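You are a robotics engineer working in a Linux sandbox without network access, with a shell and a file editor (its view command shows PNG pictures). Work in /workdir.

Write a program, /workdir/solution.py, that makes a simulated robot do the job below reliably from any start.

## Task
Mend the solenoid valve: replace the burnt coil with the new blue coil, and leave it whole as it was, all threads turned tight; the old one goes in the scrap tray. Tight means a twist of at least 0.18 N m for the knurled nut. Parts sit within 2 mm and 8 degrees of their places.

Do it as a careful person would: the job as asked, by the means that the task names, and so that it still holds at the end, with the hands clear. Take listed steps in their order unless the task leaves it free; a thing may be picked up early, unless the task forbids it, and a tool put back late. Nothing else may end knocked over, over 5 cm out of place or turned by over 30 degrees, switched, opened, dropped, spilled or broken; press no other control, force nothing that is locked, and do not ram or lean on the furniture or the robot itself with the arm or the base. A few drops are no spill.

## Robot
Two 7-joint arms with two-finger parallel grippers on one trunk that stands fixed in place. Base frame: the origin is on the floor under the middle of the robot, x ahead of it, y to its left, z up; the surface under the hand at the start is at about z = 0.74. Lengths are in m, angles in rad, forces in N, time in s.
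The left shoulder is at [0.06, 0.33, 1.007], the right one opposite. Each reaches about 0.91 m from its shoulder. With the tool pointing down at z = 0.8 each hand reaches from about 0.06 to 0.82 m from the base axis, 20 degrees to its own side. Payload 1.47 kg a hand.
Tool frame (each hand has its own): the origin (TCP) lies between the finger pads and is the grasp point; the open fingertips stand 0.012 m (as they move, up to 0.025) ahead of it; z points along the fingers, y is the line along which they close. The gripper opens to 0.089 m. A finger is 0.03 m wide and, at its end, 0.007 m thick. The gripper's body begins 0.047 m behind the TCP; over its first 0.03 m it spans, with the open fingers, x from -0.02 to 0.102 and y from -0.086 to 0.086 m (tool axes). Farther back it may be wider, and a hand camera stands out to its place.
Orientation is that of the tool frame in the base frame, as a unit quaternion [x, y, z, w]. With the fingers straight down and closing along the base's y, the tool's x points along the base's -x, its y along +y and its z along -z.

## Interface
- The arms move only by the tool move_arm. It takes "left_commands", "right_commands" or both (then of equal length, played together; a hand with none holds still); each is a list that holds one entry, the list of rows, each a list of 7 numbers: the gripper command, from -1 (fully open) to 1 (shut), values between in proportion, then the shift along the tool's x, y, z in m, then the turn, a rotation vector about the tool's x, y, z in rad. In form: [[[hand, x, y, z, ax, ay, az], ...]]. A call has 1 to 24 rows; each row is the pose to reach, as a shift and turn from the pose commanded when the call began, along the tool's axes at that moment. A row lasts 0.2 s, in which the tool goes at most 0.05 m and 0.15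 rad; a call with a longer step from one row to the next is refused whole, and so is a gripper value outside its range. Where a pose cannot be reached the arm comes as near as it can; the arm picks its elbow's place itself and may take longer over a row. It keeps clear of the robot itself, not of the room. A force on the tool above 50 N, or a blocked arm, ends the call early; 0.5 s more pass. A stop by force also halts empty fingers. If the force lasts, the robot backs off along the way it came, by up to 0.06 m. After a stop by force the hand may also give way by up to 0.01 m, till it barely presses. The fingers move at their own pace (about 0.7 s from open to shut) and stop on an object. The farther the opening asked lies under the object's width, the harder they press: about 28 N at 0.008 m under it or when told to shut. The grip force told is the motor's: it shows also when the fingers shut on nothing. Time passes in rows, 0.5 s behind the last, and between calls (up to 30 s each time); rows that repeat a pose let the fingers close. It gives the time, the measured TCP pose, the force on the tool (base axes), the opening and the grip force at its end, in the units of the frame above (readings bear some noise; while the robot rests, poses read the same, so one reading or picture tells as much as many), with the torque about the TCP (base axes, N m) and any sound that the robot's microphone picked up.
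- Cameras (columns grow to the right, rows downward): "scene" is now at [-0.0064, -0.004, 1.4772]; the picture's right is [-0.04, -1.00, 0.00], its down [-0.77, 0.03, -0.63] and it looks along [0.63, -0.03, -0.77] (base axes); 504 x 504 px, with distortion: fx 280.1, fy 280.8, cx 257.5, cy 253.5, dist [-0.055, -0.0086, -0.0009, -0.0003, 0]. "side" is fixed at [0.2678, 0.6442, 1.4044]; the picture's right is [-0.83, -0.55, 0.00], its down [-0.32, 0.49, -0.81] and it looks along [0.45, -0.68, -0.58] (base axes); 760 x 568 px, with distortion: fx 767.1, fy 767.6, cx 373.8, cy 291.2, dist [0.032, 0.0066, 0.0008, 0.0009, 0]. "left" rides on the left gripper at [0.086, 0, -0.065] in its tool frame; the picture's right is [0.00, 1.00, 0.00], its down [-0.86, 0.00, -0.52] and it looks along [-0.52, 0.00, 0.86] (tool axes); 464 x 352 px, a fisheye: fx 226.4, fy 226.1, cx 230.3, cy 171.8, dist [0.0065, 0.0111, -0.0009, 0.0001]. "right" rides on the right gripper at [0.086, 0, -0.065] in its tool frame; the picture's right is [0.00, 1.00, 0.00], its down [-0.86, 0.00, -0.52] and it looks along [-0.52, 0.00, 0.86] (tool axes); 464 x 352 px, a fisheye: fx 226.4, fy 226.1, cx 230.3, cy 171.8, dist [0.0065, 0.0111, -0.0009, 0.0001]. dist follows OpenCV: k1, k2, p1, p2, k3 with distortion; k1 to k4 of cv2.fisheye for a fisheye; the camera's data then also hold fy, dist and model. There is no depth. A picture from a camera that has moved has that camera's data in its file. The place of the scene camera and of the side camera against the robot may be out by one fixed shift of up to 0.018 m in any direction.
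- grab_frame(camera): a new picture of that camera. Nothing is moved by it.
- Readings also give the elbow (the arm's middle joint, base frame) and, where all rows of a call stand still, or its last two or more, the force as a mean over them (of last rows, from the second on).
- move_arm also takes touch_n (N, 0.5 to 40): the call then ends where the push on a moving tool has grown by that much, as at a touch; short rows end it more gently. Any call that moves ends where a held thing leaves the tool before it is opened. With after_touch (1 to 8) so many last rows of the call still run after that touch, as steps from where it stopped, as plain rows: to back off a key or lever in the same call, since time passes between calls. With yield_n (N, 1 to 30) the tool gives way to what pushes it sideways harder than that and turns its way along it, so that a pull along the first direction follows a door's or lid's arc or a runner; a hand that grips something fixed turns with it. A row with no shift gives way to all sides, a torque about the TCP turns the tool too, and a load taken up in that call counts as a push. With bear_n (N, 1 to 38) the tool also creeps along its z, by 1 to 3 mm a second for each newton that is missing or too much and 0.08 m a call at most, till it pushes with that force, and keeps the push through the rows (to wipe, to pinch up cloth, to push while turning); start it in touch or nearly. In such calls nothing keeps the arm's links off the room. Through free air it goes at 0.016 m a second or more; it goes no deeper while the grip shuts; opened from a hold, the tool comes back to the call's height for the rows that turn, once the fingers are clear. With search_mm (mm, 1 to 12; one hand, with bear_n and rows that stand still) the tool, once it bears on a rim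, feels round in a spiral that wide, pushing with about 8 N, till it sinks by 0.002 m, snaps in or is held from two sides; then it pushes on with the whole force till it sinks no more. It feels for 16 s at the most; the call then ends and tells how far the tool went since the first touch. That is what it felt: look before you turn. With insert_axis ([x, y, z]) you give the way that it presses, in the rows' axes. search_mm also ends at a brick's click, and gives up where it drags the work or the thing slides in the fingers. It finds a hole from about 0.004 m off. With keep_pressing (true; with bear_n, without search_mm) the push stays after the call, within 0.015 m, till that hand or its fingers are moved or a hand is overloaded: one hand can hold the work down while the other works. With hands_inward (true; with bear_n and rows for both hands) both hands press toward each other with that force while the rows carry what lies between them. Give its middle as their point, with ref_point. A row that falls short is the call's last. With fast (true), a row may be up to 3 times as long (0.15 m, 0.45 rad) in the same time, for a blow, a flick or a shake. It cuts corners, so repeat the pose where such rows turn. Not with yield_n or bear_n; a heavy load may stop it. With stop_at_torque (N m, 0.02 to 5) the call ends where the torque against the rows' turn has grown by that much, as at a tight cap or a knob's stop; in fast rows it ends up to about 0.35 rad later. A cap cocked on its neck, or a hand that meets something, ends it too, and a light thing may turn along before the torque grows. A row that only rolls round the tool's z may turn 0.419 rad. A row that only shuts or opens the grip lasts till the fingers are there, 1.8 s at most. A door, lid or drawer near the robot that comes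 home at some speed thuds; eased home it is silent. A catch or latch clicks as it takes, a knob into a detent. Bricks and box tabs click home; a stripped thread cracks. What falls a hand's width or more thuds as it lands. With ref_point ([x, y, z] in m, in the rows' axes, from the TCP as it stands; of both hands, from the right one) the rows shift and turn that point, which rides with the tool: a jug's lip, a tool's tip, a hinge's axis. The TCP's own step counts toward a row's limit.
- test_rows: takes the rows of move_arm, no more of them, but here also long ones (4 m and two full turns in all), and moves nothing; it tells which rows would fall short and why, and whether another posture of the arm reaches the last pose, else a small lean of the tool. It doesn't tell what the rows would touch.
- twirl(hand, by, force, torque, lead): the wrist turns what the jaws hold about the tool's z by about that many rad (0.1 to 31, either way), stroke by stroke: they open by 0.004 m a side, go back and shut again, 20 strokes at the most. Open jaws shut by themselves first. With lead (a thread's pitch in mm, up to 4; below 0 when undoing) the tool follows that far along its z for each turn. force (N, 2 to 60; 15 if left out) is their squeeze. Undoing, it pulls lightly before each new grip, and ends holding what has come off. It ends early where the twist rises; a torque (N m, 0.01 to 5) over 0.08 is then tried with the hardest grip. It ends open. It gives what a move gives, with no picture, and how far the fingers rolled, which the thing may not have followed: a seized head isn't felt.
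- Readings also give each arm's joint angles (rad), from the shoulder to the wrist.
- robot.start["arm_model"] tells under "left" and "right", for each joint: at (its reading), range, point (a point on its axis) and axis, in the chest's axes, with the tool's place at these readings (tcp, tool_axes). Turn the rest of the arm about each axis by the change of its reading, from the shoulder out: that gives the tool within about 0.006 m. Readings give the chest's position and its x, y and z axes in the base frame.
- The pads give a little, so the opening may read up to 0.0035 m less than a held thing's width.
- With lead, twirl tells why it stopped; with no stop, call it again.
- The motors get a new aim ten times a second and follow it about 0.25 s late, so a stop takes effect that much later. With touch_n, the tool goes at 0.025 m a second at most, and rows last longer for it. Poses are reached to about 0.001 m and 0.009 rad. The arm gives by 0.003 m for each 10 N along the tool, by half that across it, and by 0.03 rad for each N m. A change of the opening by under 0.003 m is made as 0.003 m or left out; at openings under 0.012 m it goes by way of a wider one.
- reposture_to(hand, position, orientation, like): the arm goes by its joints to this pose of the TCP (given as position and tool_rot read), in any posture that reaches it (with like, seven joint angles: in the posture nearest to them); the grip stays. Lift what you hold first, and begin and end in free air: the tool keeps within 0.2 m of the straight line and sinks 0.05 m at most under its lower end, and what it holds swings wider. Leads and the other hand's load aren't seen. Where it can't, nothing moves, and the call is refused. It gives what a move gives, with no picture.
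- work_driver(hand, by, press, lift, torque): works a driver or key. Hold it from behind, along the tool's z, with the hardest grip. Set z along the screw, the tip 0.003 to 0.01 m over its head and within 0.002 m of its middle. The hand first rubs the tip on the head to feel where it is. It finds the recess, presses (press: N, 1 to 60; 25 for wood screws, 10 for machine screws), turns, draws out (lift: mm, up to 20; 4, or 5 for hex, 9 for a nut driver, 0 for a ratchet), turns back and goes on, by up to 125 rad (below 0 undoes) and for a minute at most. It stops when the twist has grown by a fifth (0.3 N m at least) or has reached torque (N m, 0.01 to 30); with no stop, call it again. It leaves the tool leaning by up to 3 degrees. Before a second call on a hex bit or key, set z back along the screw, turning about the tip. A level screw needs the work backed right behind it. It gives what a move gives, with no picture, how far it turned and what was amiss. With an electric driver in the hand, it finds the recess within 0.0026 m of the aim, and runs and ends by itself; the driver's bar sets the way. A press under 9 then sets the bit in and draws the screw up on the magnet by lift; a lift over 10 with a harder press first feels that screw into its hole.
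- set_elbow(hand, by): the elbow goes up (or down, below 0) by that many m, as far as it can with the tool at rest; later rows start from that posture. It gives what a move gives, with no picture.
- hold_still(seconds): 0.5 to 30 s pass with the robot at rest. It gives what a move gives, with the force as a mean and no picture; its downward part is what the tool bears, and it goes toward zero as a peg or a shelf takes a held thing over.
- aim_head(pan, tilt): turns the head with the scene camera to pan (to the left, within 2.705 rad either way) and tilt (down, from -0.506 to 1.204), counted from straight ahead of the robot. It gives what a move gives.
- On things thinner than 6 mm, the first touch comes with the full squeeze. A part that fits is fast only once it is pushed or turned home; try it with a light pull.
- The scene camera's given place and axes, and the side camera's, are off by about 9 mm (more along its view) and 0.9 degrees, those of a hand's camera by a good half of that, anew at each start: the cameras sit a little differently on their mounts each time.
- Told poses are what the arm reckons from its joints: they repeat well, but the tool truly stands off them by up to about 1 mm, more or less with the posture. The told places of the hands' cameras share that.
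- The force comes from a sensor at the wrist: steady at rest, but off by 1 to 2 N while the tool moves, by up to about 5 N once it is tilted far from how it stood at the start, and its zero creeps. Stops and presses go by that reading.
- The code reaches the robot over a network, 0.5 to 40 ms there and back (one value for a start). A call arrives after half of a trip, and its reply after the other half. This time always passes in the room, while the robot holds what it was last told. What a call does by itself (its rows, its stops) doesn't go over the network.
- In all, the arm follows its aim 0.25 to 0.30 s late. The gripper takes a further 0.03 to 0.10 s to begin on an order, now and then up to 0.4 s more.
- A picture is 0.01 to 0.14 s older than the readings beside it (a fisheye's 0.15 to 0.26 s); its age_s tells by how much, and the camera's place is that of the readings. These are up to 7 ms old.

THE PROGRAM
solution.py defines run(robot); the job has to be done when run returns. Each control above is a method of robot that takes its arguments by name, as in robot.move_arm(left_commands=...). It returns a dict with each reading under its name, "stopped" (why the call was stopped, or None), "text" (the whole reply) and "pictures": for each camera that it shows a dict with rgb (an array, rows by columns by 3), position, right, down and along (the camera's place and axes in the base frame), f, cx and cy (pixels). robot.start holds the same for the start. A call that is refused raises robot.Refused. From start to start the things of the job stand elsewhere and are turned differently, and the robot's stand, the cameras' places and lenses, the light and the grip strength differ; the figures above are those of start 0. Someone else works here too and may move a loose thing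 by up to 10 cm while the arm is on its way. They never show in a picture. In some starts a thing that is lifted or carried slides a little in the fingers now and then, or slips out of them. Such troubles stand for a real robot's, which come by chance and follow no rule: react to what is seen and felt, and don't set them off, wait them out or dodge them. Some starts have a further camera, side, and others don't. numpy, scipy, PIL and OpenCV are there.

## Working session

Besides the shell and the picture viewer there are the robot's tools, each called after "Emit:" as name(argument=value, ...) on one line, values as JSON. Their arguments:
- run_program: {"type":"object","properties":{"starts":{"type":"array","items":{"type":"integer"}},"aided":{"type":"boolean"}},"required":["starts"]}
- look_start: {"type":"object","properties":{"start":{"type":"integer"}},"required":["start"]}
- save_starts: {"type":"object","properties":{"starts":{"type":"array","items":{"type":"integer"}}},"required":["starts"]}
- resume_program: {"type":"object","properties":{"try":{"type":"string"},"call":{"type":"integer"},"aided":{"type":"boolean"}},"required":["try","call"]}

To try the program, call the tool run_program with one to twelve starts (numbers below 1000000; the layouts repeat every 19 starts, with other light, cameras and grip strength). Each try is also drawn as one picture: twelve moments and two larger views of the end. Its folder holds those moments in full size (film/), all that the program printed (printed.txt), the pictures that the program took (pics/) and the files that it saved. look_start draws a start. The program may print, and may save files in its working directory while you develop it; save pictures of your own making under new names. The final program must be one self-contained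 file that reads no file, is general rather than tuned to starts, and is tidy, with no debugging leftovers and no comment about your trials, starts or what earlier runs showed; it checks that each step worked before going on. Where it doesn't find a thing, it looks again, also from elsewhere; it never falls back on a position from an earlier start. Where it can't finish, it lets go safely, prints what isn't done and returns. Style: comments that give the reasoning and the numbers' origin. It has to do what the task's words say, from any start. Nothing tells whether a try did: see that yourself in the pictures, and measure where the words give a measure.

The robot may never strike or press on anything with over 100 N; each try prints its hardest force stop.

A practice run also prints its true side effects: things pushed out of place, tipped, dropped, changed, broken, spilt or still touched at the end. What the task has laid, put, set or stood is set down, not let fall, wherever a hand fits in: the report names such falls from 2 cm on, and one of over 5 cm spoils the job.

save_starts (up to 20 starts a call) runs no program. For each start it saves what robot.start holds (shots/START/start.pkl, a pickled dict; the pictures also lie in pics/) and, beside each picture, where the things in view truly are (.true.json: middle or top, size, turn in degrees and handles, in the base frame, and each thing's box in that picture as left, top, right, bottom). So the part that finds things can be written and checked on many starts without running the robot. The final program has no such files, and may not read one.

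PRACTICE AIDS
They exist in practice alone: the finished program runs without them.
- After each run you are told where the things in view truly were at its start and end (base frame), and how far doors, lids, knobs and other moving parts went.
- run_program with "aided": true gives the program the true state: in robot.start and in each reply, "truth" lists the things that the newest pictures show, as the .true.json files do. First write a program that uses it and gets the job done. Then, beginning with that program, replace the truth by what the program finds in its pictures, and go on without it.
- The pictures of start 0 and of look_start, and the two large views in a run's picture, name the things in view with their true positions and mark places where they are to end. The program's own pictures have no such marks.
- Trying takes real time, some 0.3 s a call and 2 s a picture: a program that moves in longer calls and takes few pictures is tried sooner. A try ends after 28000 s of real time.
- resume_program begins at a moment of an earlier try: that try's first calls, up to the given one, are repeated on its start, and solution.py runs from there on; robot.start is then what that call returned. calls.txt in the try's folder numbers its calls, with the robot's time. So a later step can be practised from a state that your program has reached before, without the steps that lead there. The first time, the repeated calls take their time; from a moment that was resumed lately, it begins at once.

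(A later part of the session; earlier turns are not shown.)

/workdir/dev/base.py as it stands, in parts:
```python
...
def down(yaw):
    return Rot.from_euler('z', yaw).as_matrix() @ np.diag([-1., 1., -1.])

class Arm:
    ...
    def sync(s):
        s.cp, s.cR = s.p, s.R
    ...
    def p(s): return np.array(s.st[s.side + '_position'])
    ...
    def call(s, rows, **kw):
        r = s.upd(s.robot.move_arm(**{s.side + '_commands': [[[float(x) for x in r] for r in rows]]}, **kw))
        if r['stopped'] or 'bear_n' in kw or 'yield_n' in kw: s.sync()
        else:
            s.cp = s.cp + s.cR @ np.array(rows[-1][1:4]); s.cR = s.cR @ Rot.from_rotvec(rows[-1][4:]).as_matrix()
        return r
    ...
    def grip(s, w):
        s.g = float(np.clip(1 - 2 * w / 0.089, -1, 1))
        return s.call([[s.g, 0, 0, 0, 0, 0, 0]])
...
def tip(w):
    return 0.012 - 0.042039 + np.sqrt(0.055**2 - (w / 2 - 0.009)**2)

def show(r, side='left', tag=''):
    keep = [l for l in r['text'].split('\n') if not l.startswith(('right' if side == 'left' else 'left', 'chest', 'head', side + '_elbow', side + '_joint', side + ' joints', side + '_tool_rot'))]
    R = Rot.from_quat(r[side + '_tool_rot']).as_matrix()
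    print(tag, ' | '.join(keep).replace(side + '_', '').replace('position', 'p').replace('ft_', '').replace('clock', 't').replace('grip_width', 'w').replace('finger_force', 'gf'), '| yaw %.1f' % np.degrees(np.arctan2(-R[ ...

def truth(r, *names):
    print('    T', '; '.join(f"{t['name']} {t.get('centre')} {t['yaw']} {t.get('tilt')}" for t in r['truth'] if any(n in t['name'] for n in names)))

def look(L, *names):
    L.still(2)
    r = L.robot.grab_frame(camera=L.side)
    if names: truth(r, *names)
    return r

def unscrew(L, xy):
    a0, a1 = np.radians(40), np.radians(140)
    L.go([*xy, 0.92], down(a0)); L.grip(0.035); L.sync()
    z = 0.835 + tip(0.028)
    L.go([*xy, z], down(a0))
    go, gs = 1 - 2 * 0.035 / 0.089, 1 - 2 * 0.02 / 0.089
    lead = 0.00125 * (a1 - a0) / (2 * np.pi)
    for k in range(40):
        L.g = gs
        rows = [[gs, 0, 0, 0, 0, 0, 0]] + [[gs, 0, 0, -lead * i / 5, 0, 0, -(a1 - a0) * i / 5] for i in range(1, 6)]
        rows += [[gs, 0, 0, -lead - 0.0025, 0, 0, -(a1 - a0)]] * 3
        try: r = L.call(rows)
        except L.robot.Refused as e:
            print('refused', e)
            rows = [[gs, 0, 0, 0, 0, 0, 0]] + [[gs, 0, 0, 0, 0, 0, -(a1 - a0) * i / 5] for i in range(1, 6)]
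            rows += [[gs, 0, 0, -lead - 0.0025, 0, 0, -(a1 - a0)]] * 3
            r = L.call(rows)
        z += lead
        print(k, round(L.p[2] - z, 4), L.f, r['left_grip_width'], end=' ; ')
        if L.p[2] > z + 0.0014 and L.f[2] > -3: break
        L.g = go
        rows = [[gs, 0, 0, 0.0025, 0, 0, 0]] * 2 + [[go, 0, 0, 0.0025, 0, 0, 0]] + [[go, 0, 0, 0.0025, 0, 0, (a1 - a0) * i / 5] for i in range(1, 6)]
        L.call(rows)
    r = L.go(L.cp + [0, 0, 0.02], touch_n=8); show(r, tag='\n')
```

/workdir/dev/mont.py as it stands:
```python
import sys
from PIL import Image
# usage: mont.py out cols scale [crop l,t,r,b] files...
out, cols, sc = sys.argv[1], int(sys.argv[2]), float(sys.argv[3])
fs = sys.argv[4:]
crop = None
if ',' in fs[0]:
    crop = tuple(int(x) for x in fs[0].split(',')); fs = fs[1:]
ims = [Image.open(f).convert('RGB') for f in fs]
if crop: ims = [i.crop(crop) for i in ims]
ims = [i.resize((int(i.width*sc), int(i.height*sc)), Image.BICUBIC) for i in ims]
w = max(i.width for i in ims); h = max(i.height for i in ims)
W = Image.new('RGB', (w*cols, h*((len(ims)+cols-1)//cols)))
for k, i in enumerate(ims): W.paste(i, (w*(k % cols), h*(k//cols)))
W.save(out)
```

```bash
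cd /workdir; head -12 runs/009_start0/printed.txt
```

```text
up t 213.6 [-0.3  0.7  0.1] [ 1. -1. -0.] [1.677, 0.642, -1.71, 2.182, 0.696, 1.168, -1.958]
over t 215.6 [-0.1  0.7 -0.6] [-0.  6. -2.] [1.065, 0.731, -1.059, 1.525, 0.656, 1.279, -2.527]
  still t 216.3 [-0.8  0.7 -0.6] [-4.  5.  2.] [1.068, 0.73, -1.063, 1.531, 0.656, 1.276, -2.525]
  still t 217.0 [-0.8  0.7 -0.6] [-4.  5.  2.] [1.068, 0.73, -1.063, 1.531, 0.656, 1.276, -2.525]
  still t 217.7 [-0.8  0.7 -0.6] [-4.  5.  2.] [1.068, 0.73, -1.063, 1.531, 0.656, 1.276, -2.525]
  still t 218.4 [-0.8  0.8 -0.6] [-4.  5.  2.] [1.068, 0.73, -1.063, 1.531, 0.656, 1.276, -2.525]
(0.627, 0.151, 0.89)40 t 219.3 [0.2 0.3 0.2] [-4.  5.  2.] [1.07, 0.771, -1.051, 1.566, 0.703, 1.225, -2.552]
  still t 220.0 [0.1 0.2 0.2] [-3.  3.  2.] [1.07, 0.771, -1.052, 1.566, 0.702, 1.225, -2.552]
  still t 220.7 [0.1 0.2 0.2] [-3.  3.  2.] [1.07, 0.771, -1.052, 1.566, 0.702, 1.225, -2.552]
(0.627, 0.151, 0.95)40 t 221.6 [-0.9 -0.6 -0.7] [-2. -1. -0.] [1.079, 0.71, -1.101, 1.484, 0.642, 1.34, -2.513]
  still t 222.3 [-0.1  0.3 -0.1] [-2. -1.  2.] [1.077, 0.712, -1.101, 1.48, 0.642, 1.342, -2.513]
  still t 223.0 [-0.1  0.3 -0.1] [-2. -1. -0.] [1.077, 0.712, -1.101, 1.48, 0.642, 1.342, -2.513]
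```

```bash
cd /workdir; python3 - <<'EOF'
s = open('dev/base.py').read()
s = s[:s.index('def unscrew')]
s += '''
def exact(L, p, R=None, **kw):
    R = L.cR if R is None else R
    L.go(p, R, hold=2, **kw)
    for k in range(2):
        L.sync()
        if np.linalg.norm(L.p - p) < 0.0003: break
        L.go(p, R, hold=2)

HALF = np.radians(40)
def unscrew(L, xy):
    h = np.pi / 2
    L.go([*xy, 0.92], down(h)); L.grip(0.036)
    exact(L, np.array([*xy, 0.877]), down(h))
    z = 0.835 + tip(0.028)
    L.go([*xy, z], touch_n=6); exact(L, np.array([*xy, z]))
    go, gs = 1 - 2 * 0.034 / 0.089, 1 - 2 * 0.02 / 0.089
    L.g = go
    L.go([*xy, z], down(h - HALF), rstep=0.4)
    lead = 0.00125 * 2 * HALF / (2 * np.pi)
    for k in range(40):
        L.g = gs
        f0 = L.f
        rows = [[gs, 0, 0, 0, 0, 0, 0]] + [[gs, 0, 0, -lead * i / 4, 0, 0, -2 * HALF * i / 4] for i in range(1, 5)]
        rows += [[gs, 0, 0, -lead - 0.003, 0, 0, -2 * HALF]] * 3
        r = L.call(rows)
        z += lead
        print(k, round(L.p[2] - z, 4), np.round(L.f - f0, 1), r['left_grip_width'], r['stopped'] or '', end=' ; ')
        if np.linalg.norm(L.f - f0) < 2.5: break
        L.g = go
        rows = [[gs, 0, 0, 0.003, 0, 0, 0]] * 2 + [[go, 0, 0, 0.003, 0, 0, 0]] + [[go, 0, 0, 0.003, 0, 0, 2 * HALF * i / 4] for i in range(1, 5)]
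        L.call(rows)
    r = L.go(L.cp + [0, 0, 0.02], touch_n=8); show(r, tag='\\n')
'''
open('dev/base.py', 'w').write(s)
EOF
cat dev/base.py > solution.py; cat >> solution.py <<'EOF'

def run(robot):
    st = dict(robot.start)
    L = Arm(robot, 'left', st)
    vx, vy = 0.627, 0.115
    h = np.pi / 2
    for k, dy in enumerate((-0.036, 0.036)):
        unscrew(L, (vx, vy + dy))
        L.go([vx, vy + dy, 0.90], down(h))
        look(L, 'nut')
        spot = [(vx - 0.13, vy + 0.15), (vx, vy + 0.23 - 0.068)][k]
        L.go([*spot, 0.90])
        L.go([*spot, 0.80])
        r = L.go([*spot, 0.755], touch_n=3); show(r, tag='down')
        L.grip(0.04)
        L.go([*spot, 0.82]); look(L, 'nut')
        L.go([*spot, 0.92])
    L.go([vx, vy, 0.90], down(0)); L.grip(0.026); exact(L, np.array([vx, vy, 0.88])); look(L, 'nut', 'bridge')
    L.go([vx, vy, 0.835 + tip(0.012)], touch_n=5); r = L.grip(0.004); show(r, tag='bridge'); look(L, 'bridge')
    r = L.go([vx, vy, 0.89], touch_n=8); show(r); look(L, 'bridge', 'ring')
    L.go([vx, vy, 0.92])
    spot = (vx - 0.13, vy + 0.26)
    L.go([*spot, 0.92]); L.go([*spot, 0.80])
    r = L.go([*spot, 0.755], touch_n=3); show(r, tag='down')
    L.grip(0.03); L.go([*spot, 0.82]); look(L, 'bridge'); L.go([*spot, 0.92])
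    L.grip(0.045)
    L.go([vx, vy - 0.036, 0.88], down(0)); r = look(L, 'ring'); print([t for t in r['truth'] if 'ring' in t['name']])
    robot.grab_frame(camera='side')
EOF
```

```text
(no output)
```

Emit:
run_program(starts=[0], aided=true)

```text
start 0: the program ran to its end; ended at 320 s after 180 calls; force stops 0; side effects: none; picture: runs/010_start0/film.png
truly, at the start (base frame, m): grey coil middle [0.62, 0.151, 0.801], turned -90.0 degrees; blue coil middle [0.716, 0.081, 0.761], turned 28.0 degrees; clamp bridge middle [0.627, 0.115, 0.838], turned -90.0 degrees; knurled nut middle [0.627, 0.151, 0.84], turned -90.0 degrees; knurled nut middle [0.627, 0.079, 0.84], turned -90.0 degrees; burnt coil middle [0.62, 0.079, 0.801], turned -90.0 degrees; scrap tray inside top [0.61, -0.075, 0.744], turned -111.0 degrees; scrap tray middle [0.61, -0.075, 0.755], turned -111.0 degrees; ribbed parts board middle [0.627, 0.345, 0.75], turned -90.0 degrees
truly, at the end (base frame, m): grey coil middle [0.62, 0.151, 0.801], turned -90.0 degrees; blue coil middle [0.716, 0.081, 0.761], turned 28.0 degrees; seal ring middle [0.627, 0.152, 0.824], turned -90.0 degrees; seal ring middle [0.627, 0.08, 0.824], turned -90.0 degrees; clamp bridge middle [0.498, 0.374, 0.751], turned -90.0 degrees; knurled nut middle [0.627, 0.277, 0.76], turned -122.0 degrees; knurled nut middle [0.498, 0.264, 0.748], turned -53.0 degrees; burnt coil middle [0.62, 0.079, 0.801], turned -90.0 degrees; scrap tray inside top [0.61, -0.075, 0.744], turned -111.0 degrees; scrap tray middle [0.61, -0.075, 0.755], turned -111.0 degrees; valve leaflet middle [0.864, 0.191, 0.873], turned -90.0 degrees; ribbed parts board middle [0.627, 0.345, 0.75], turned -90.0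 degrees
-6.3] 0.0285  ; 12 0.0004 [ 5.8 -0.9 -5.9] 0.0277  ; 13 0.0005 [ 6.2 -0.7 -6.8] 0.0285  ; 14 0.0006 [ 5.  -1.  -5.8] 0.0285  ; 15 0.0007 [ 5.7 -0.7 -5.9] 0.0277  ; 16 0.0005 [ 6.1 -0.6 -6.3] 0.0285  ; 17 0.0011 [ 5.2 -0.8 -6.5] 0.0285  ; 18 0.0007 [ 5.7 -0.8 -6.3] 0.0277  ; 19 0.0009 [ 5.5 -0.8 -6.4] 0.0285  ; 20 0.0003 [ 5.8 -0.5 -6.1] 0.0285  ; 21 0.0015 [ 5.1 -0.5 -4.3] 0.0277  ; 22 0.0005 [ 5.9  0.1 -5.9] 0.0281  ; 23 0.0005 [ 5.5 -1.2 -6.2] 0.0285  ; 24 0.0012 [ 4.7 -0.2 -4.8] 0.0277  ; 25 0.0008 [ 5.6  0.2 -6.2] 0.0281  ; 26 0.0033 [-0.2  0.  -0.3] 0.0285  ; 
 t: 280.5 | p: [0.627, 0.1511, 0.8917] | force: [0.3, 0.3, -1.4] | torque: [-0.04, 0.04, 0.0] | w: 0.0285 | gf: 26.9 | yaw 129.8
    T knurled nut [0.627, 0.151, 0.88] -122.0 0; knurled nut [0.498, 0.264, 0.748] -53.0 0
down t: 286.8 | p: [0.627, 0.2762, 0.7812] | force: [0.0, 0.7, -0.1] | torque: [-0.09, 0.06, 0.0] | w: 0.0285 | gf: 27.3 | stopped in row 2 (left hand): the force on the tool changed by as much as was asked; the commanded pose now lies on the row's line, as far along as the tool got | yaw 90.0
    T knurled nut [0.627, 0.277, 0.76] -122.0 0; knurled nut [0.498, 0.264, 0.748] -53.0 0
    T clamp bridge [0.627, 0.114, 0.838] -90.0 0; knurled nut [0.627, 0.277, 0.76] -122.0 0; knurled nut [0.498, 0.264, 0.748] -53.0 0
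bridge t: 300.9 | p: [0.6272, 0.1151, 0.8599] | force: [0.1, 0.7, -0.3] | mean force: [0.09, 0.63, -0.4] | torque: [-0.09, 0.02, 0.0] | w: 0.014 | gf: 27.8 | yaw 0.2
    T clamp bridge [0.627, 0.115, 0.839] -90.0 0
 t: 303.5 | p: [0.6274, 0.1147, 0.8897] | force: [0.5, 0.3, -1.5] | torque: [-0.06, 0.08, 0.01] | w: 0.014 | gf: 28.0 | yaw 0.2
    T seal ring [0.627, 0.152, 0.824] -90.0 0; seal ring [0.627, 0.08, 0.824] -90.0 0; clamp bridge [0.627, 0.115, 0.868] -90.0 0
down t: 311.8 | p: [0.4985, 0.3736, 0.7728] | force: [0.5, 0.3, -1.1] | torque: [-0.06, 0.07, 0.0] | w: 0.014 | gf: 27.8 | stopped in row 2 (left hand): the force on the tool changed by as much as was asked; the commanded pose now lies on the row's line, as far along as the tool got | yaw -0.0
    T clamp bridge [0.498, 0.374, 0.751] -90.0 0
    T seal ring [0.627, 0.152, 0.824] -90.0 0; seal ring [0.627, 0.08, 0.824] -90.0 0
[{'name': 'seal ring', 'centre': [0.627, 0.152, 0.824], 'size': [0.027, 0.027, 0.005], 'yaw': -90.0, 'tilt': 0, 'foot_top_z': [0.822, 0.827]}, {'name': 'seal ring', 'centre': [0.627, 0.08, 0.824], 'size': [0.027, 0.027, 0.005], 'yaw': -90.0, 'tilt': 0, 'foot_top_z': [0.822, 0.827]}]
```

```bash
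cd /workdir; cd runs/010_start0/pics; ls *left.png | tr '\n' ' '; python3 /workdir/dev/mont.py /workdir/pics/a.png 3 2.4 100,70,364,300 $(ls *left.png | tail -n +4 | head -7 | sed -n '1p;2p;4p;5p;6p;7p')
```

```text
000_left.png 090_left.png 098_left.png 177_left.png 184_left.png 193_left.png 197_left.png 200_left.png 209_left.png 214_left.png 
```

View /workdir/pics/a.png

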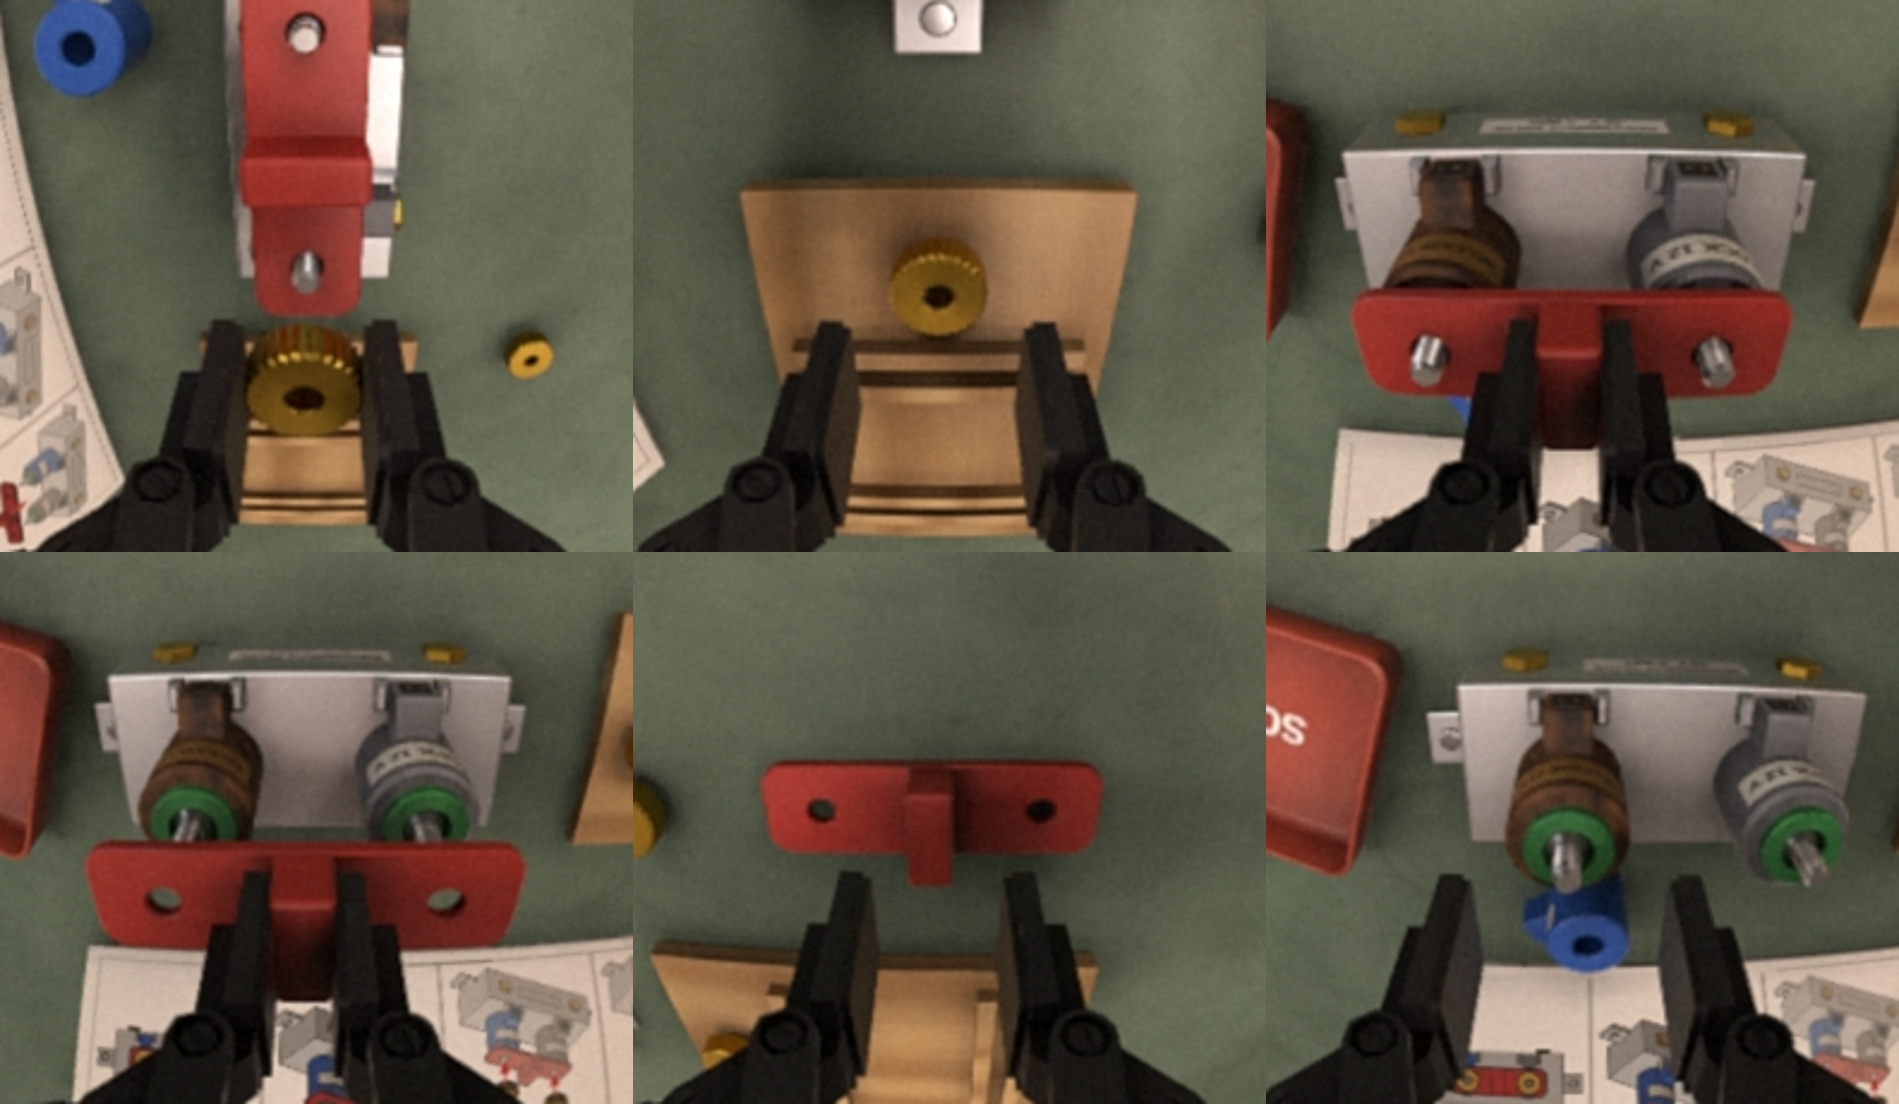

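```bash
cd /workdir; tail -4 runs/010_start0/calls.txt; wc -l runs/010_start0/calls.txt; cat dev/base.py > solution.py; cat >> solution.py <<'EOF'

def run(robot):
    st = dict(robot.start)
    L = Arm(robot, 'left', st, g=1-2*0.045/0.089)
    vx, vy = 0.627, 0.115
    h = np.pi / 2
    xy = (vx, vy - 0.036)
    L.grip(0.033)
    exact(L, np.array([*xy, 0.856]))
    r = L.go([*xy, 0.842], touch_n=3); show(r, tag='coil top')
    L.go(L.cp + [0, 0, 0.0008])
    r = L.grip(0.0255); show(r, tag='ring'); look(L, 'ring')
    r = L.go([*xy, 0.885], touch_n=5); show(r); look(L, 'ring')
    spot = (vx, vy + 0.23 + 0.016)
    L.go([*xy, 0.90]); L.go([*spot, 0.90], down(h)); L.go([*spot, 0.79])
    r = L.go([*spot, 0.76], touch_n=2.5); show(r, tag='down')
    L.grip(0.035); L.go([*spot, 0.82]); look(L, 'ring'); L.go([*spot, 0.90])
    L.go([*xy, 0.90], down(0)); L.grip(0.052); exact(L, np.array([*xy, 0.875])); look(L, 'coil')
    r = L.go([*xy, 0.804 + tip(0.039)], touch_n=5); r = L.grip(0.03); show(r, tag='coil'); look(L, 'coil')
    r = L.go([*xy, 0.90], touch_n=15); show(r, tag='lift'); look(L, 'coil')
    spot = (0.61, -0.075)
    L.go([*spot, 0.90]); L.go([*spot, 0.81])
    r = L.go([*spot, 0.78], touch_n=3); show(r, tag='down')
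    L.grip(0.05); L.go([*spot, 0.84]); look(L, 'coil'); L.go([*spot, 0.92])
    L.go([*xy, 0.92]); L.go([*xy, 0.88]); look(L)
    L.go([*xy, 0.88], down(h)); look(L)
    L.go([*xy, 0.92]); L.go([0.716, 0.081, 0.92]); L.go([0.716, 0.081, 0.85]); look(L, 'coil')
    robot.grab_frame(camera='side')
EOF
```

```text
177 319.5 s move_arm
178 320.4 s move_arm
179 320.4 s grab_frame
180 320.4 s grab_frame
180 runs/010_start0/calls.txt
```

Emit:
resume_program(try="010_start0", call=178, aided=true)

```text
start 0: the program ran to its end; ended at 381 s after 56 calls; force stops 0; side effects: none; picture: runs/011_start0/film.png
truly, at the start (base frame, m): grey coil middle [0.62, 0.151, 0.801], turned -90.0 degrees; blue coil middle [0.716, 0.081, 0.761], turned 28.0 degrees; clamp bridge middle [0.627, 0.115, 0.838], turned -90.0 degrees; knurled nut middle [0.627, 0.151, 0.84], turned -90.0 degrees; knurled nut middle [0.627, 0.079, 0.84], turned -90.0 degrees; burnt coil middle [0.62, 0.079, 0.801], turned -90.0 degrees; scrap tray inside top [0.61, -0.075, 0.744], turned -111.0 degrees; scrap tray middle [0.61, -0.075, 0.755], turned -111.0 degrees; ribbed parts board middle [0.627, 0.345, 0.75], turned -90.0 degrees
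truly, at the end (base frame, m): grey coil middle [0.62, 0.151, 0.801], turned -90.0 degrees; blue coil middle [0.716, 0.081, 0.761], turned 28.0 degrees; seal ring middle [0.627, 0.152, 0.824], turned -90.0 degrees; seal ring middle [0.628, 0.362, 0.754], turned -1.0 degrees; clamp bridge middle [0.498, 0.374, 0.751], turned -90.0 degrees; knurled nut middle [0.627, 0.277, 0.76], turned -122.0 degrees; knurled nut middle [0.498, 0.264, 0.748], turned -53.0 degrees; burnt coil middle [0.605, -0.075, 0.765], turned -90.0 degrees; scrap tray inside top [0.61, -0.075, 0.744], turned -111.0 degrees; valve leaflet middle [0.864, 0.191, 0.873], turned -90.0 degrees; scrap tray middle [0.61, -0.075, 0.755], turned -111.0 degrees; ribbed parts board middle [0.627, 0.345, 0.75], turned -90.0 degrees
coil top t: 325.9 | p: [0.6264, 0.0783, 0.8466] | force: [0.0, 0.6, 0.3] | torque: [-0.09, 0.06, 0.01] | w: 0.0331 | gf: 0.0 | stopped in row 1 (left hand): the force on the tool changed by as much as was asked; the commanded pose now lies on the row's line, as far along as the tool got | yaw 0.1
ring t: 327.7 | p: [0.6264, 0.0786, 0.8477] | force: [0.2, 0.7, -0.7] | mean force: [0.34, 0.7, -0.6] | torque: [-0.1, 0.04, 0.01] | w: 0.0277 | gf: 17.9 | yaw 0.1
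    T seal ring [0.627, 0.152, 0.824] -90.0 0; seal ring [0.627, 0.079, 0.825] -90.0 0
 t: 330.6 | p: [0.6268, 0.079, 0.885] | force: [0.5, 0.6, -0.7] | torque: [-0.1, 0.07, 0.01] | w: 0.0277 | gf: 18.6 | yaw 0.1
    T seal ring [0.627, 0.152, 0.824] -90.0 0; seal ring [0.627, 0.079, 0.862] -90.0 0
down t: 337.8 | p: [0.6285, 0.361, 0.7777] | force: [0.1, 0.5, 0.2] | torque: [-0.09, 0.08, 0.01] | w: 0.0277 | gf: 17.7 | stopped in row 1 (left hand): the force on the tool changed by as much as was asked; the commanded pose now lies on the row's line, as far along as the tool got | yaw 89.7
    T seal ring [0.628, 0.362, 0.754] -1.0 0
    T grey coil [0.62, 0.151, 0.801] -90.0 0; blue coil [0.716, 0.081, 0.761] 28.0 0; burnt coil [0.62, 0.079, 0.801] -90.0 0
coil t: 352.9 | p: [0.6261, 0.079, 0.8279] | force: [0.3, 0.5, -0.2] | mean force: [0.35, 0.59, -0.26] | torque: [-0.06, 0.03, 0.0] | w: 0.0382 | gf: 23.9 | yaw -0.0
    T grey coil [0.62, 0.151, 0.801] -90.0 0; blue coil [0.716, 0.081, 0.761] 28.0 0; burnt coil [0.62, 0.079, 0.801] -90.0 0
lift t: 357.2 | p: [0.6268, 0.0787, 0.9002] | force: [0.1, 0.7, -2.2] | torque: [-0.1, 0.02, 0.0] | w: 0.0382 | gf: 24.0 | yaw -0.1
    T grey coil [0.62, 0.151, 0.801] -90.0 0; blue coil [0.716, 0.081, 0.761] 28.0 0; burnt coil [0.621, 0.079, 0.873] -90.0 0
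down t: 362.9 | p: [0.6105, -0.0749, 0.7918] | force: [0.2, 0.2, -0.1] | torque: [-0.09, 0.01, 0.0] | w: 0.0382 | gf: 24.1 | stopped in row 1 (left hand): the force on the tool changed by as much as was asked; the commanded pose now lies on the row's line, as far along as the tool got | yaw -0.0
    T grey coil [0.62, 0.151, 0.801] -90.0 0; blue coil [0.716, 0.081, 0.761] 28.0 0; burnt coil [0.605, -0.075, 0.765] -90.0 0
    T grey coil [0.62, 0.151, 0.801] -90.0 0; blue coil [0.716, 0.081, 0.761] 28.0 0; burnt coil [0.605, -0.075, 0.765] -90.0 0
```

```bash
cd /workdir; cd runs/011_start0/; head -8 printed.txt | cut -c1-220; cd pics; ls *left.png | tr '\n' ' '; python3 /workdir/dev/mont.py /workdir/pics/a.png 3 2.2 100,90,364,290 $(ls *left.png | tail -n 10 | sed -n '1p;2p;3p;5p;6p;7p;8p;9p;10p')
```

```text
coil top t: 325.9 | p: [0.6264, 0.0783, 0.8466] | force: [0.0, 0.6, 0.3] | torque: [-0.09, 0.06, 0.01] | w: 0.0331 | gf: 0.0 | stopped in row 1 (left hand): the force on the tool changed by as much as was asked; the comm
ring t: 327.7 | p: [0.6264, 0.0786, 0.8477] | force: [0.2, 0.7, -0.7] | mean force: [0.34, 0.7, -0.6] | torque: [-0.1, 0.04, 0.01] | w: 0.0277 | gf: 17.9 | yaw 0.1
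    T seal ring [0.627, 0.152, 0.824] -90.0 0; seal ring [0.627, 0.079, 0.825] -90.0 0
 t: 330.6 | p: [0.6268, 0.079, 0.885] | force: [0.5, 0.6, -0.7] | torque: [-0.1, 0.07, 0.01] | w: 0.0277 | gf: 18.6 | yaw 0.1
    T seal ring [0.627, 0.152, 0.824] -90.0 0; seal ring [0.627, 0.079, 0.862] -90.0 0
down t: 337.8 | p: [0.6285, 0.361, 0.7777] | force: [0.1, 0.5, 0.2] | torque: [-0.09, 0.08, 0.01] | w: 0.0277 | gf: 17.7 | stopped in row 1 (left hand): the force on the tool changed by as much as was asked; the commande
    T seal ring [0.628, 0.362, 0.754] -1.0 0
    T grey coil [0.62, 0.151, 0.801] -90.0 0; blue coil [0.716, 0.081, 0.761] 28.0 0; burnt coil [0.62, 0.079, 0.801] -90.0 0
224_left.png 227_left.png 235_left.png 244_left.png 248_left.png 251_left.png 259_left.png 264_left.png 267_left.png 272_left.png 
```

View /workdir/pics/a.png

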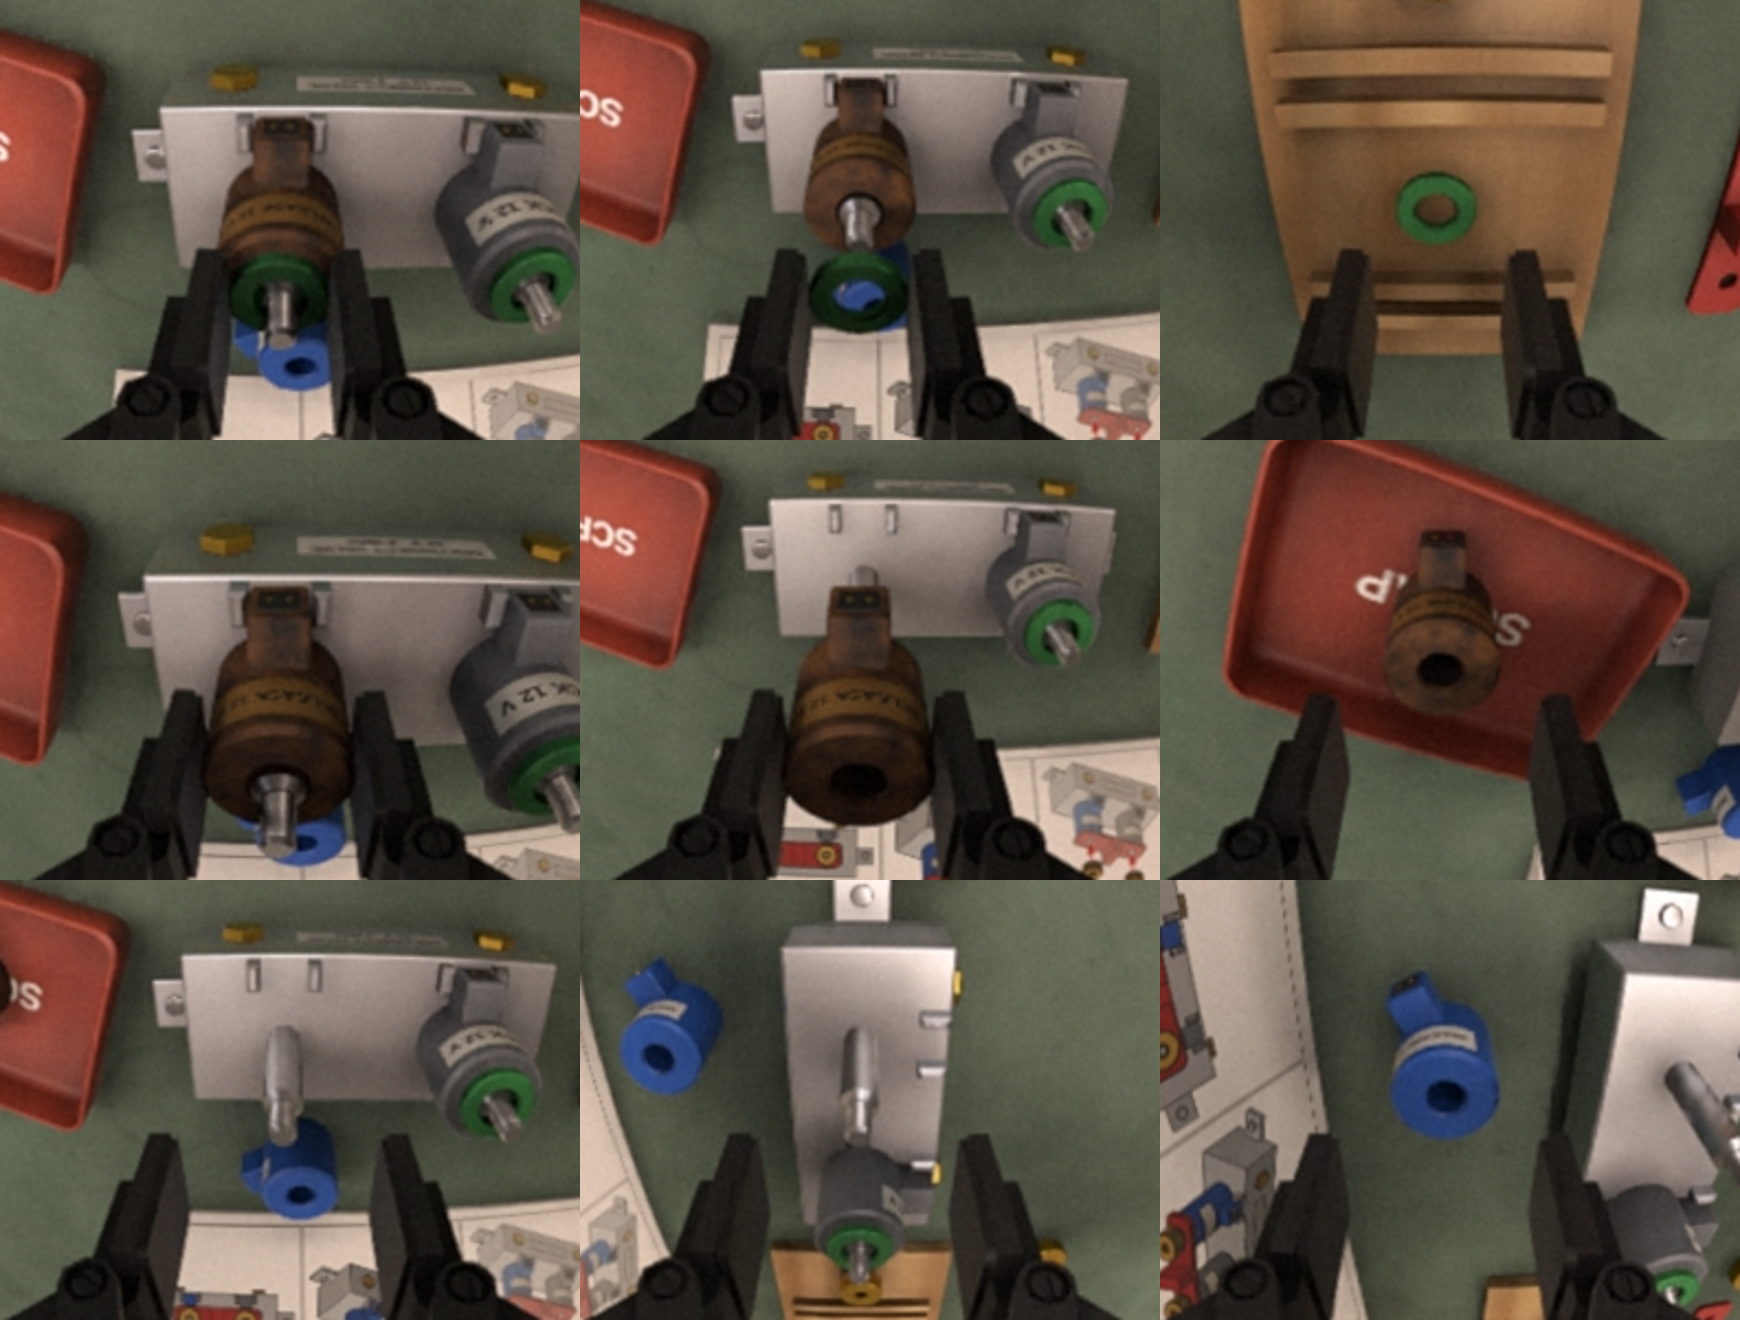

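```bash
cd /workdir; tail -3 runs/011_start0/calls.txt; cat dev/base.py > solution.py; cat >> solution.py <<'EOF'

def run(robot):
    st = dict(robot.start)
    L = Arm(robot, 'left', st, g=1-2*0.05/0.089)
    A = np.array
    vx, vy = 0.627, 0.115
    h = np.pi / 2
    xy = (vx, vy - 0.036)
    b = (0.713, 0.0867)
    exact(L, A([*b, 0.83]), down(np.radians(118))); look(L)
    L.go([*b, 0.764 + tip(0.039)], touch_n=5); r = L.grip(0.03); show(r, tag='blue')
    L.go([*b, 0.92]); look(L, 'blue')
    L.go([*xy, 0.92], down(0)); exact(L, A([*xy, 0.895])); look(L, 'blue')
    r = L.go([*xy, 0.82], touch_n=4); show(r, tag='insert'); look(L, 'blue')
    L.grip(0.05); L.go([*xy, 0.88]); look(L, 'blue'); L.go([*xy, 0.90])
    # ring
    s = (0.628, 0.362)
    L.grip(0.035); L.go([*s, 0.90], down(h)); exact(L, A([*s, 0.785]))
    r = L.go([*s, 0.77], touch_n=3); show(r, tag='board'); L.go(L.cp + [0, 0, 0.0008])
    r = L.grip(0.0255); show(r, tag='ring')
    L.go([*s, 0.89]); L.go([*xy, 0.89], down(0)); exact(L, A([*xy, 0.875])); look(L, 'ring')
    r = L.go([*xy, 0.84], touch_n=3); show(r, tag='ring on')
    L.grip(0.034); L.go([*xy, 0.88]); look(L, 'ring'); L.go([*xy, 0.90])
    # bridge
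    s = (0.498, 0.374)
    L.grip(0.026); L.go([*s, 0.90], down(0)); exact(L, A([*s, 0.80])); look(L)
    L.go([*s, 0.748 + tip(0.014)], touch_n=5); r = L.grip(0.004); show(r, tag='bridge')
    L.go([*s, 0.90]); L.go([vx, vy, 0.90]); exact(L, A([vx, vy, 0.88])); look(L, 'bridge')
    r = L.go([vx, vy, 0.85], touch_n=3); show(r, tag='bridge on'); look(L, 'bridge')
    L.grip(0.026); L.go([vx, vy, 0.90]); look(L, 'bridge', 'ring')
    # nut
    s = (0.498, 0.264)
    L.grip(0.04); L.go([*s, 0.90], down(h)); exact(L, A([*s, 0.79])); look(L)
    L.go([*s, 0.743 + tip(0.028)], touch_n=5); r = L.grip(0.02); show(r, tag='nut')
    L.go([*s, 0.90]); L.go([*xy, 0.90]); exact(L, A([*xy, 0.875])); look(L, 'nut')
    r = L.go([*xy, 0.86], touch_n=3); show(r, tag='nut on'); look(L, 'nut')
EOF
```

```text
232 380.6 s move_arm
233 380.6 s grab_frame
234 380.6 s grab_frame
```

Emit:
resume_program(try="011_start0", call=232, aided=true)

```text
start 0: the program ran to its end; ended at 479 s after 87 calls; force stops 0; side effects: valve nut1 is still touched; picture: runs/012_start0/film.png
truly, at the start (base frame, m): grey coil middle [0.62, 0.151, 0.801], turned -90.0 degrees; blue coil middle [0.716, 0.081, 0.761], turned 28.0 degrees; clamp bridge middle [0.627, 0.115, 0.838], turned -90.0 degrees; knurled nut middle [0.627, 0.151, 0.84], turned -90.0 degrees; knurled nut middle [0.627, 0.079, 0.84], turned -90.0 degrees; burnt coil middle [0.62, 0.079, 0.801], turned -90.0 degrees; scrap tray inside top [0.61, -0.075, 0.744], turned -111.0 degrees; scrap tray middle [0.61, -0.075, 0.755], turned -111.0 degrees; ribbed parts board middle [0.627, 0.345, 0.75], turned -90.0 degrees
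truly, at the end (base frame, m): grey coil middle [0.62, 0.151, 0.801], turned -90.0 degrees; blue coil middle [0.62, 0.079, 0.801], turned -90.0 degrees; seal ring middle [0.627, 0.152, 0.824], turned -90.0 degrees; seal ring middle [0.627, 0.079, 0.824], turned -90.0 degrees; clamp bridge middle [0.627, 0.115, 0.838], turned -90.0 degrees; knurled nut middle [0.627, 0.277, 0.76], turned -122.0 degrees; knurled nut middle [0.627, 0.079, 0.847], turned -46.0 degrees; burnt coil middle [0.605, -0.075, 0.765], turned -90.0 degrees; scrap tray inside top [0.61, -0.075, 0.744], turned -111.0 degrees; scrap tray middle [0.61, -0.075, 0.755], turned -111.0 degrees; valve leaflet middle [0.864, 0.191, 0.873], turned -90.0 degrees; ribbed parts board middle [0.627, 0.345, 0.75], turned -90.0 degrees
on the tool changed by as much as was asked; the commanded pose now lies on the row's line, as far along as the tool got | yaw 0.1
    T blue coil [0.621, 0.079, 0.801] -90.0 0
    T blue coil [0.62, 0.079, 0.801] -90.0 0
board t: 416.7 | p: [0.6281, 0.362, 0.7769] | force: [0.2, 1.0, -0.1] | torque: [-0.13, 0.07, -0.01] | w: 0.0351 | gf: 0.2 | stopped in row 1 (left hand): the force on the tool changed by as much as was asked; the commanded pose now lies on the row's line, as far along as the tool got | yaw 90.0
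ring t: 418.6 | p: [0.628, 0.3619, 0.7777] | force: [0.4, 0.8, -0.7] | mean force: [0.35, 0.75, -0.71] | torque: [-0.12, 0.06, 0.0] | w: 0.0277 | gf: 17.6 | yaw 90.0
    T seal ring [0.627, 0.152, 0.824] -90.0 0; seal ring [0.627, 0.079, 0.851] -91.0 1
ring on t: 428.8 | p: [0.6274, 0.0785, 0.8487] | force: [0.1, 2.0, -0.9] | torque: [-0.09, 0.07, 0.0] | w: 0.0277 | gf: 17.6 | stopped in row 1 (left hand): the force on the tool changed by as much as was asked; the commanded pose now lies on the row's line, as far along as the tool got | yaw 0.1
    T seal ring [0.627, 0.152, 0.824] -90.0 0; seal ring [0.627, 0.079, 0.824] -90.0 0
bridge t: 443.7 | p: [0.4982, 0.3741, 0.7723] | force: [0.2, 0.4, -0.5] | mean force: [0.08, 0.48, -0.5] | torque: [-0.05, 0.01, 0.0] | w: 0.014 | gf: 27.9 | yaw -0.3
    T clamp bridge [0.627, 0.115, 0.859] -90.0 0
bridge on t: 452.9 | p: [0.6277, 0.1148, 0.8593] | force: [0.0, 0.7, -0.3] | torque: [-0.11, 0.03, 0.0] | w: 0.014 | gf: 28.4 | stopped in row 1 (left hand): the force on the tool changed by as much as was asked; the commanded pose now lies on the row's line, as far along as the tool got | yaw -0.0
    T clamp bridge [0.627, 0.115, 0.839] -90.0 0
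    T seal ring [0.627, 0.152, 0.824] -90.0 0; seal ring [0.627, 0.079, 0.824] -90.0 0; clamp bridge [0.627, 0.115, 0.838] -90.0 0
nut t: 469.4 | p: [0.498, 0.2631, 0.7676] | force: [0.1, 0.9, -0.3] | mean force: [0.09, 0.98, -0.14] | torque: [-0.13, 0.03, 0.0] | w: 0.0281 | gf: 27.2 | yaw 90.0
    T knurled nut [0.627, 0.277, 0.76] -122.0 0; knurled nut [0.627, 0.08, 0.856] -53.0 0
nut on t: 477.9 | p: [0.6271, 0.0788, 0.8669] | force: [0.0, 1.0, -0.3] | torque: [-0.13, -0.02, -0.02] | w: 0.0277 | gf: 25.4 | stopped in row 1 (left hand): the force on the tool changed by as much as was asked; the commanded pose now lies on the row's line, as far along as the tool got | yaw 89.8
    T knurled nut [0.627, 0.277, 0.76] -122.0 0; knurled nut [0.627, 0.079, 0.847] -46.0 0
```

```bash
cd /workdir; cd runs/012_start0/; head -9 printed.txt | cut -c1-150; tail -3 calls.txt
```

```text
blue t: 388.6 | p: [0.7125, 0.0873, 0.7876] | force: [0.5, 0.8, 0.2] | mean force: [0.31, 0.71, -0.15] | torque: [-0.1, 0.04, 0.01] | w: 0.0382 | gf: 
    T blue coil [0.716, 0.081, 0.893] 28.0 0
    T blue coil [0.62, 0.079, 0.869] -89.0 0
insert t: 403.6 | p: [0.6277, 0.0789, 0.8275] | force: [0.1, 1.2, -0.2] | torque: [-0.11, 0.02, -0.02] | w: 0.0382 | gf: 22.5 | stopped in row 2 (left
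    T blue coil [0.621, 0.079, 0.801] -90.0 0
    T blue coil [0.62, 0.079, 0.801] -90.0 0
board t: 416.7 | p: [0.6281, 0.362, 0.7769] | force: [0.2, 1.0, -0.1] | torque: [-0.13, 0.07, -0.01] | w: 0.0351 | gf: 0.2 | stopped in row 1 (left ha
ring t: 418.6 | p: [0.628, 0.3619, 0.7777] | force: [0.4, 0.8, -0.7] | mean force: [0.35, 0.75, -0.71] | torque: [-0.12, 0.06, 0.0] | w: 0.0277 | gf: 
    T seal ring [0.627, 0.152, 0.824] -90.0 0; seal ring [0.627, 0.079, 0.851] -91.0 1
317 477.9 s move_arm
318 478.8 s move_arm
319 478.8 s grab_frame
```

```bash
cd /workdir; cat dev/base.py > solution.py; cat >> solution.py <<'EOF'

def run(robot):
    st = dict(robot.start)
    go, gs = 1 - 2 * 0.034 / 0.089, 1 - 2 * 0.02 / 0.089
    L = Arm(robot, 'left', st, g=gs)
    A = np.array
    h = np.pi / 2
    xy = (0.627, 0.079)
    z = L.p[2] - 0.0006
    lead = 0.00125 * 2 * HALF / (2 * np.pi)
    r = L.go([*xy, z], down(h - HALF), stop_at_torque=0.1); show(r)
    truth(look(L), 'nut')
    for k in range(32):
        L.grip(0.034)
        L.go([*xy, z], down(h + HALF), rstep=0.4)
        L.grip(0.02)
        z -= lead
        r = L.go([*xy, z], down(h - HALF), rstep=0.14 if k < 22 else 0.06, stop_at_torque=0.1)
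        print(k, r['left_position'][2], r['left_ft_force'], r['left_ft_torque'][2], end=' ; ')
        if k in (0, 1, 2, 12): truth(look(L), 'nut')
        if r['stopped']:
            show(r); truth(look(L), 'nut')
            for j in range(14):
                r = L.go(L.cp, Rot.from_euler('z', -0.02).as_matrix() @ L.cR, hold=2); print(r['left_ft_torque'][2], '%.1f' % np.degrees(np.arctan2(-L.R[0, 1], L.R[1, 1])), end=' ; ')
                if abs(r['left_ft_torque'][2]) > 0.33: break
            truth(look(L), 'nut')
            break
    L.grip(0.034); L.go(L.cp + [0, 0, 0.03])
EOF
```

```text
(no output)
```

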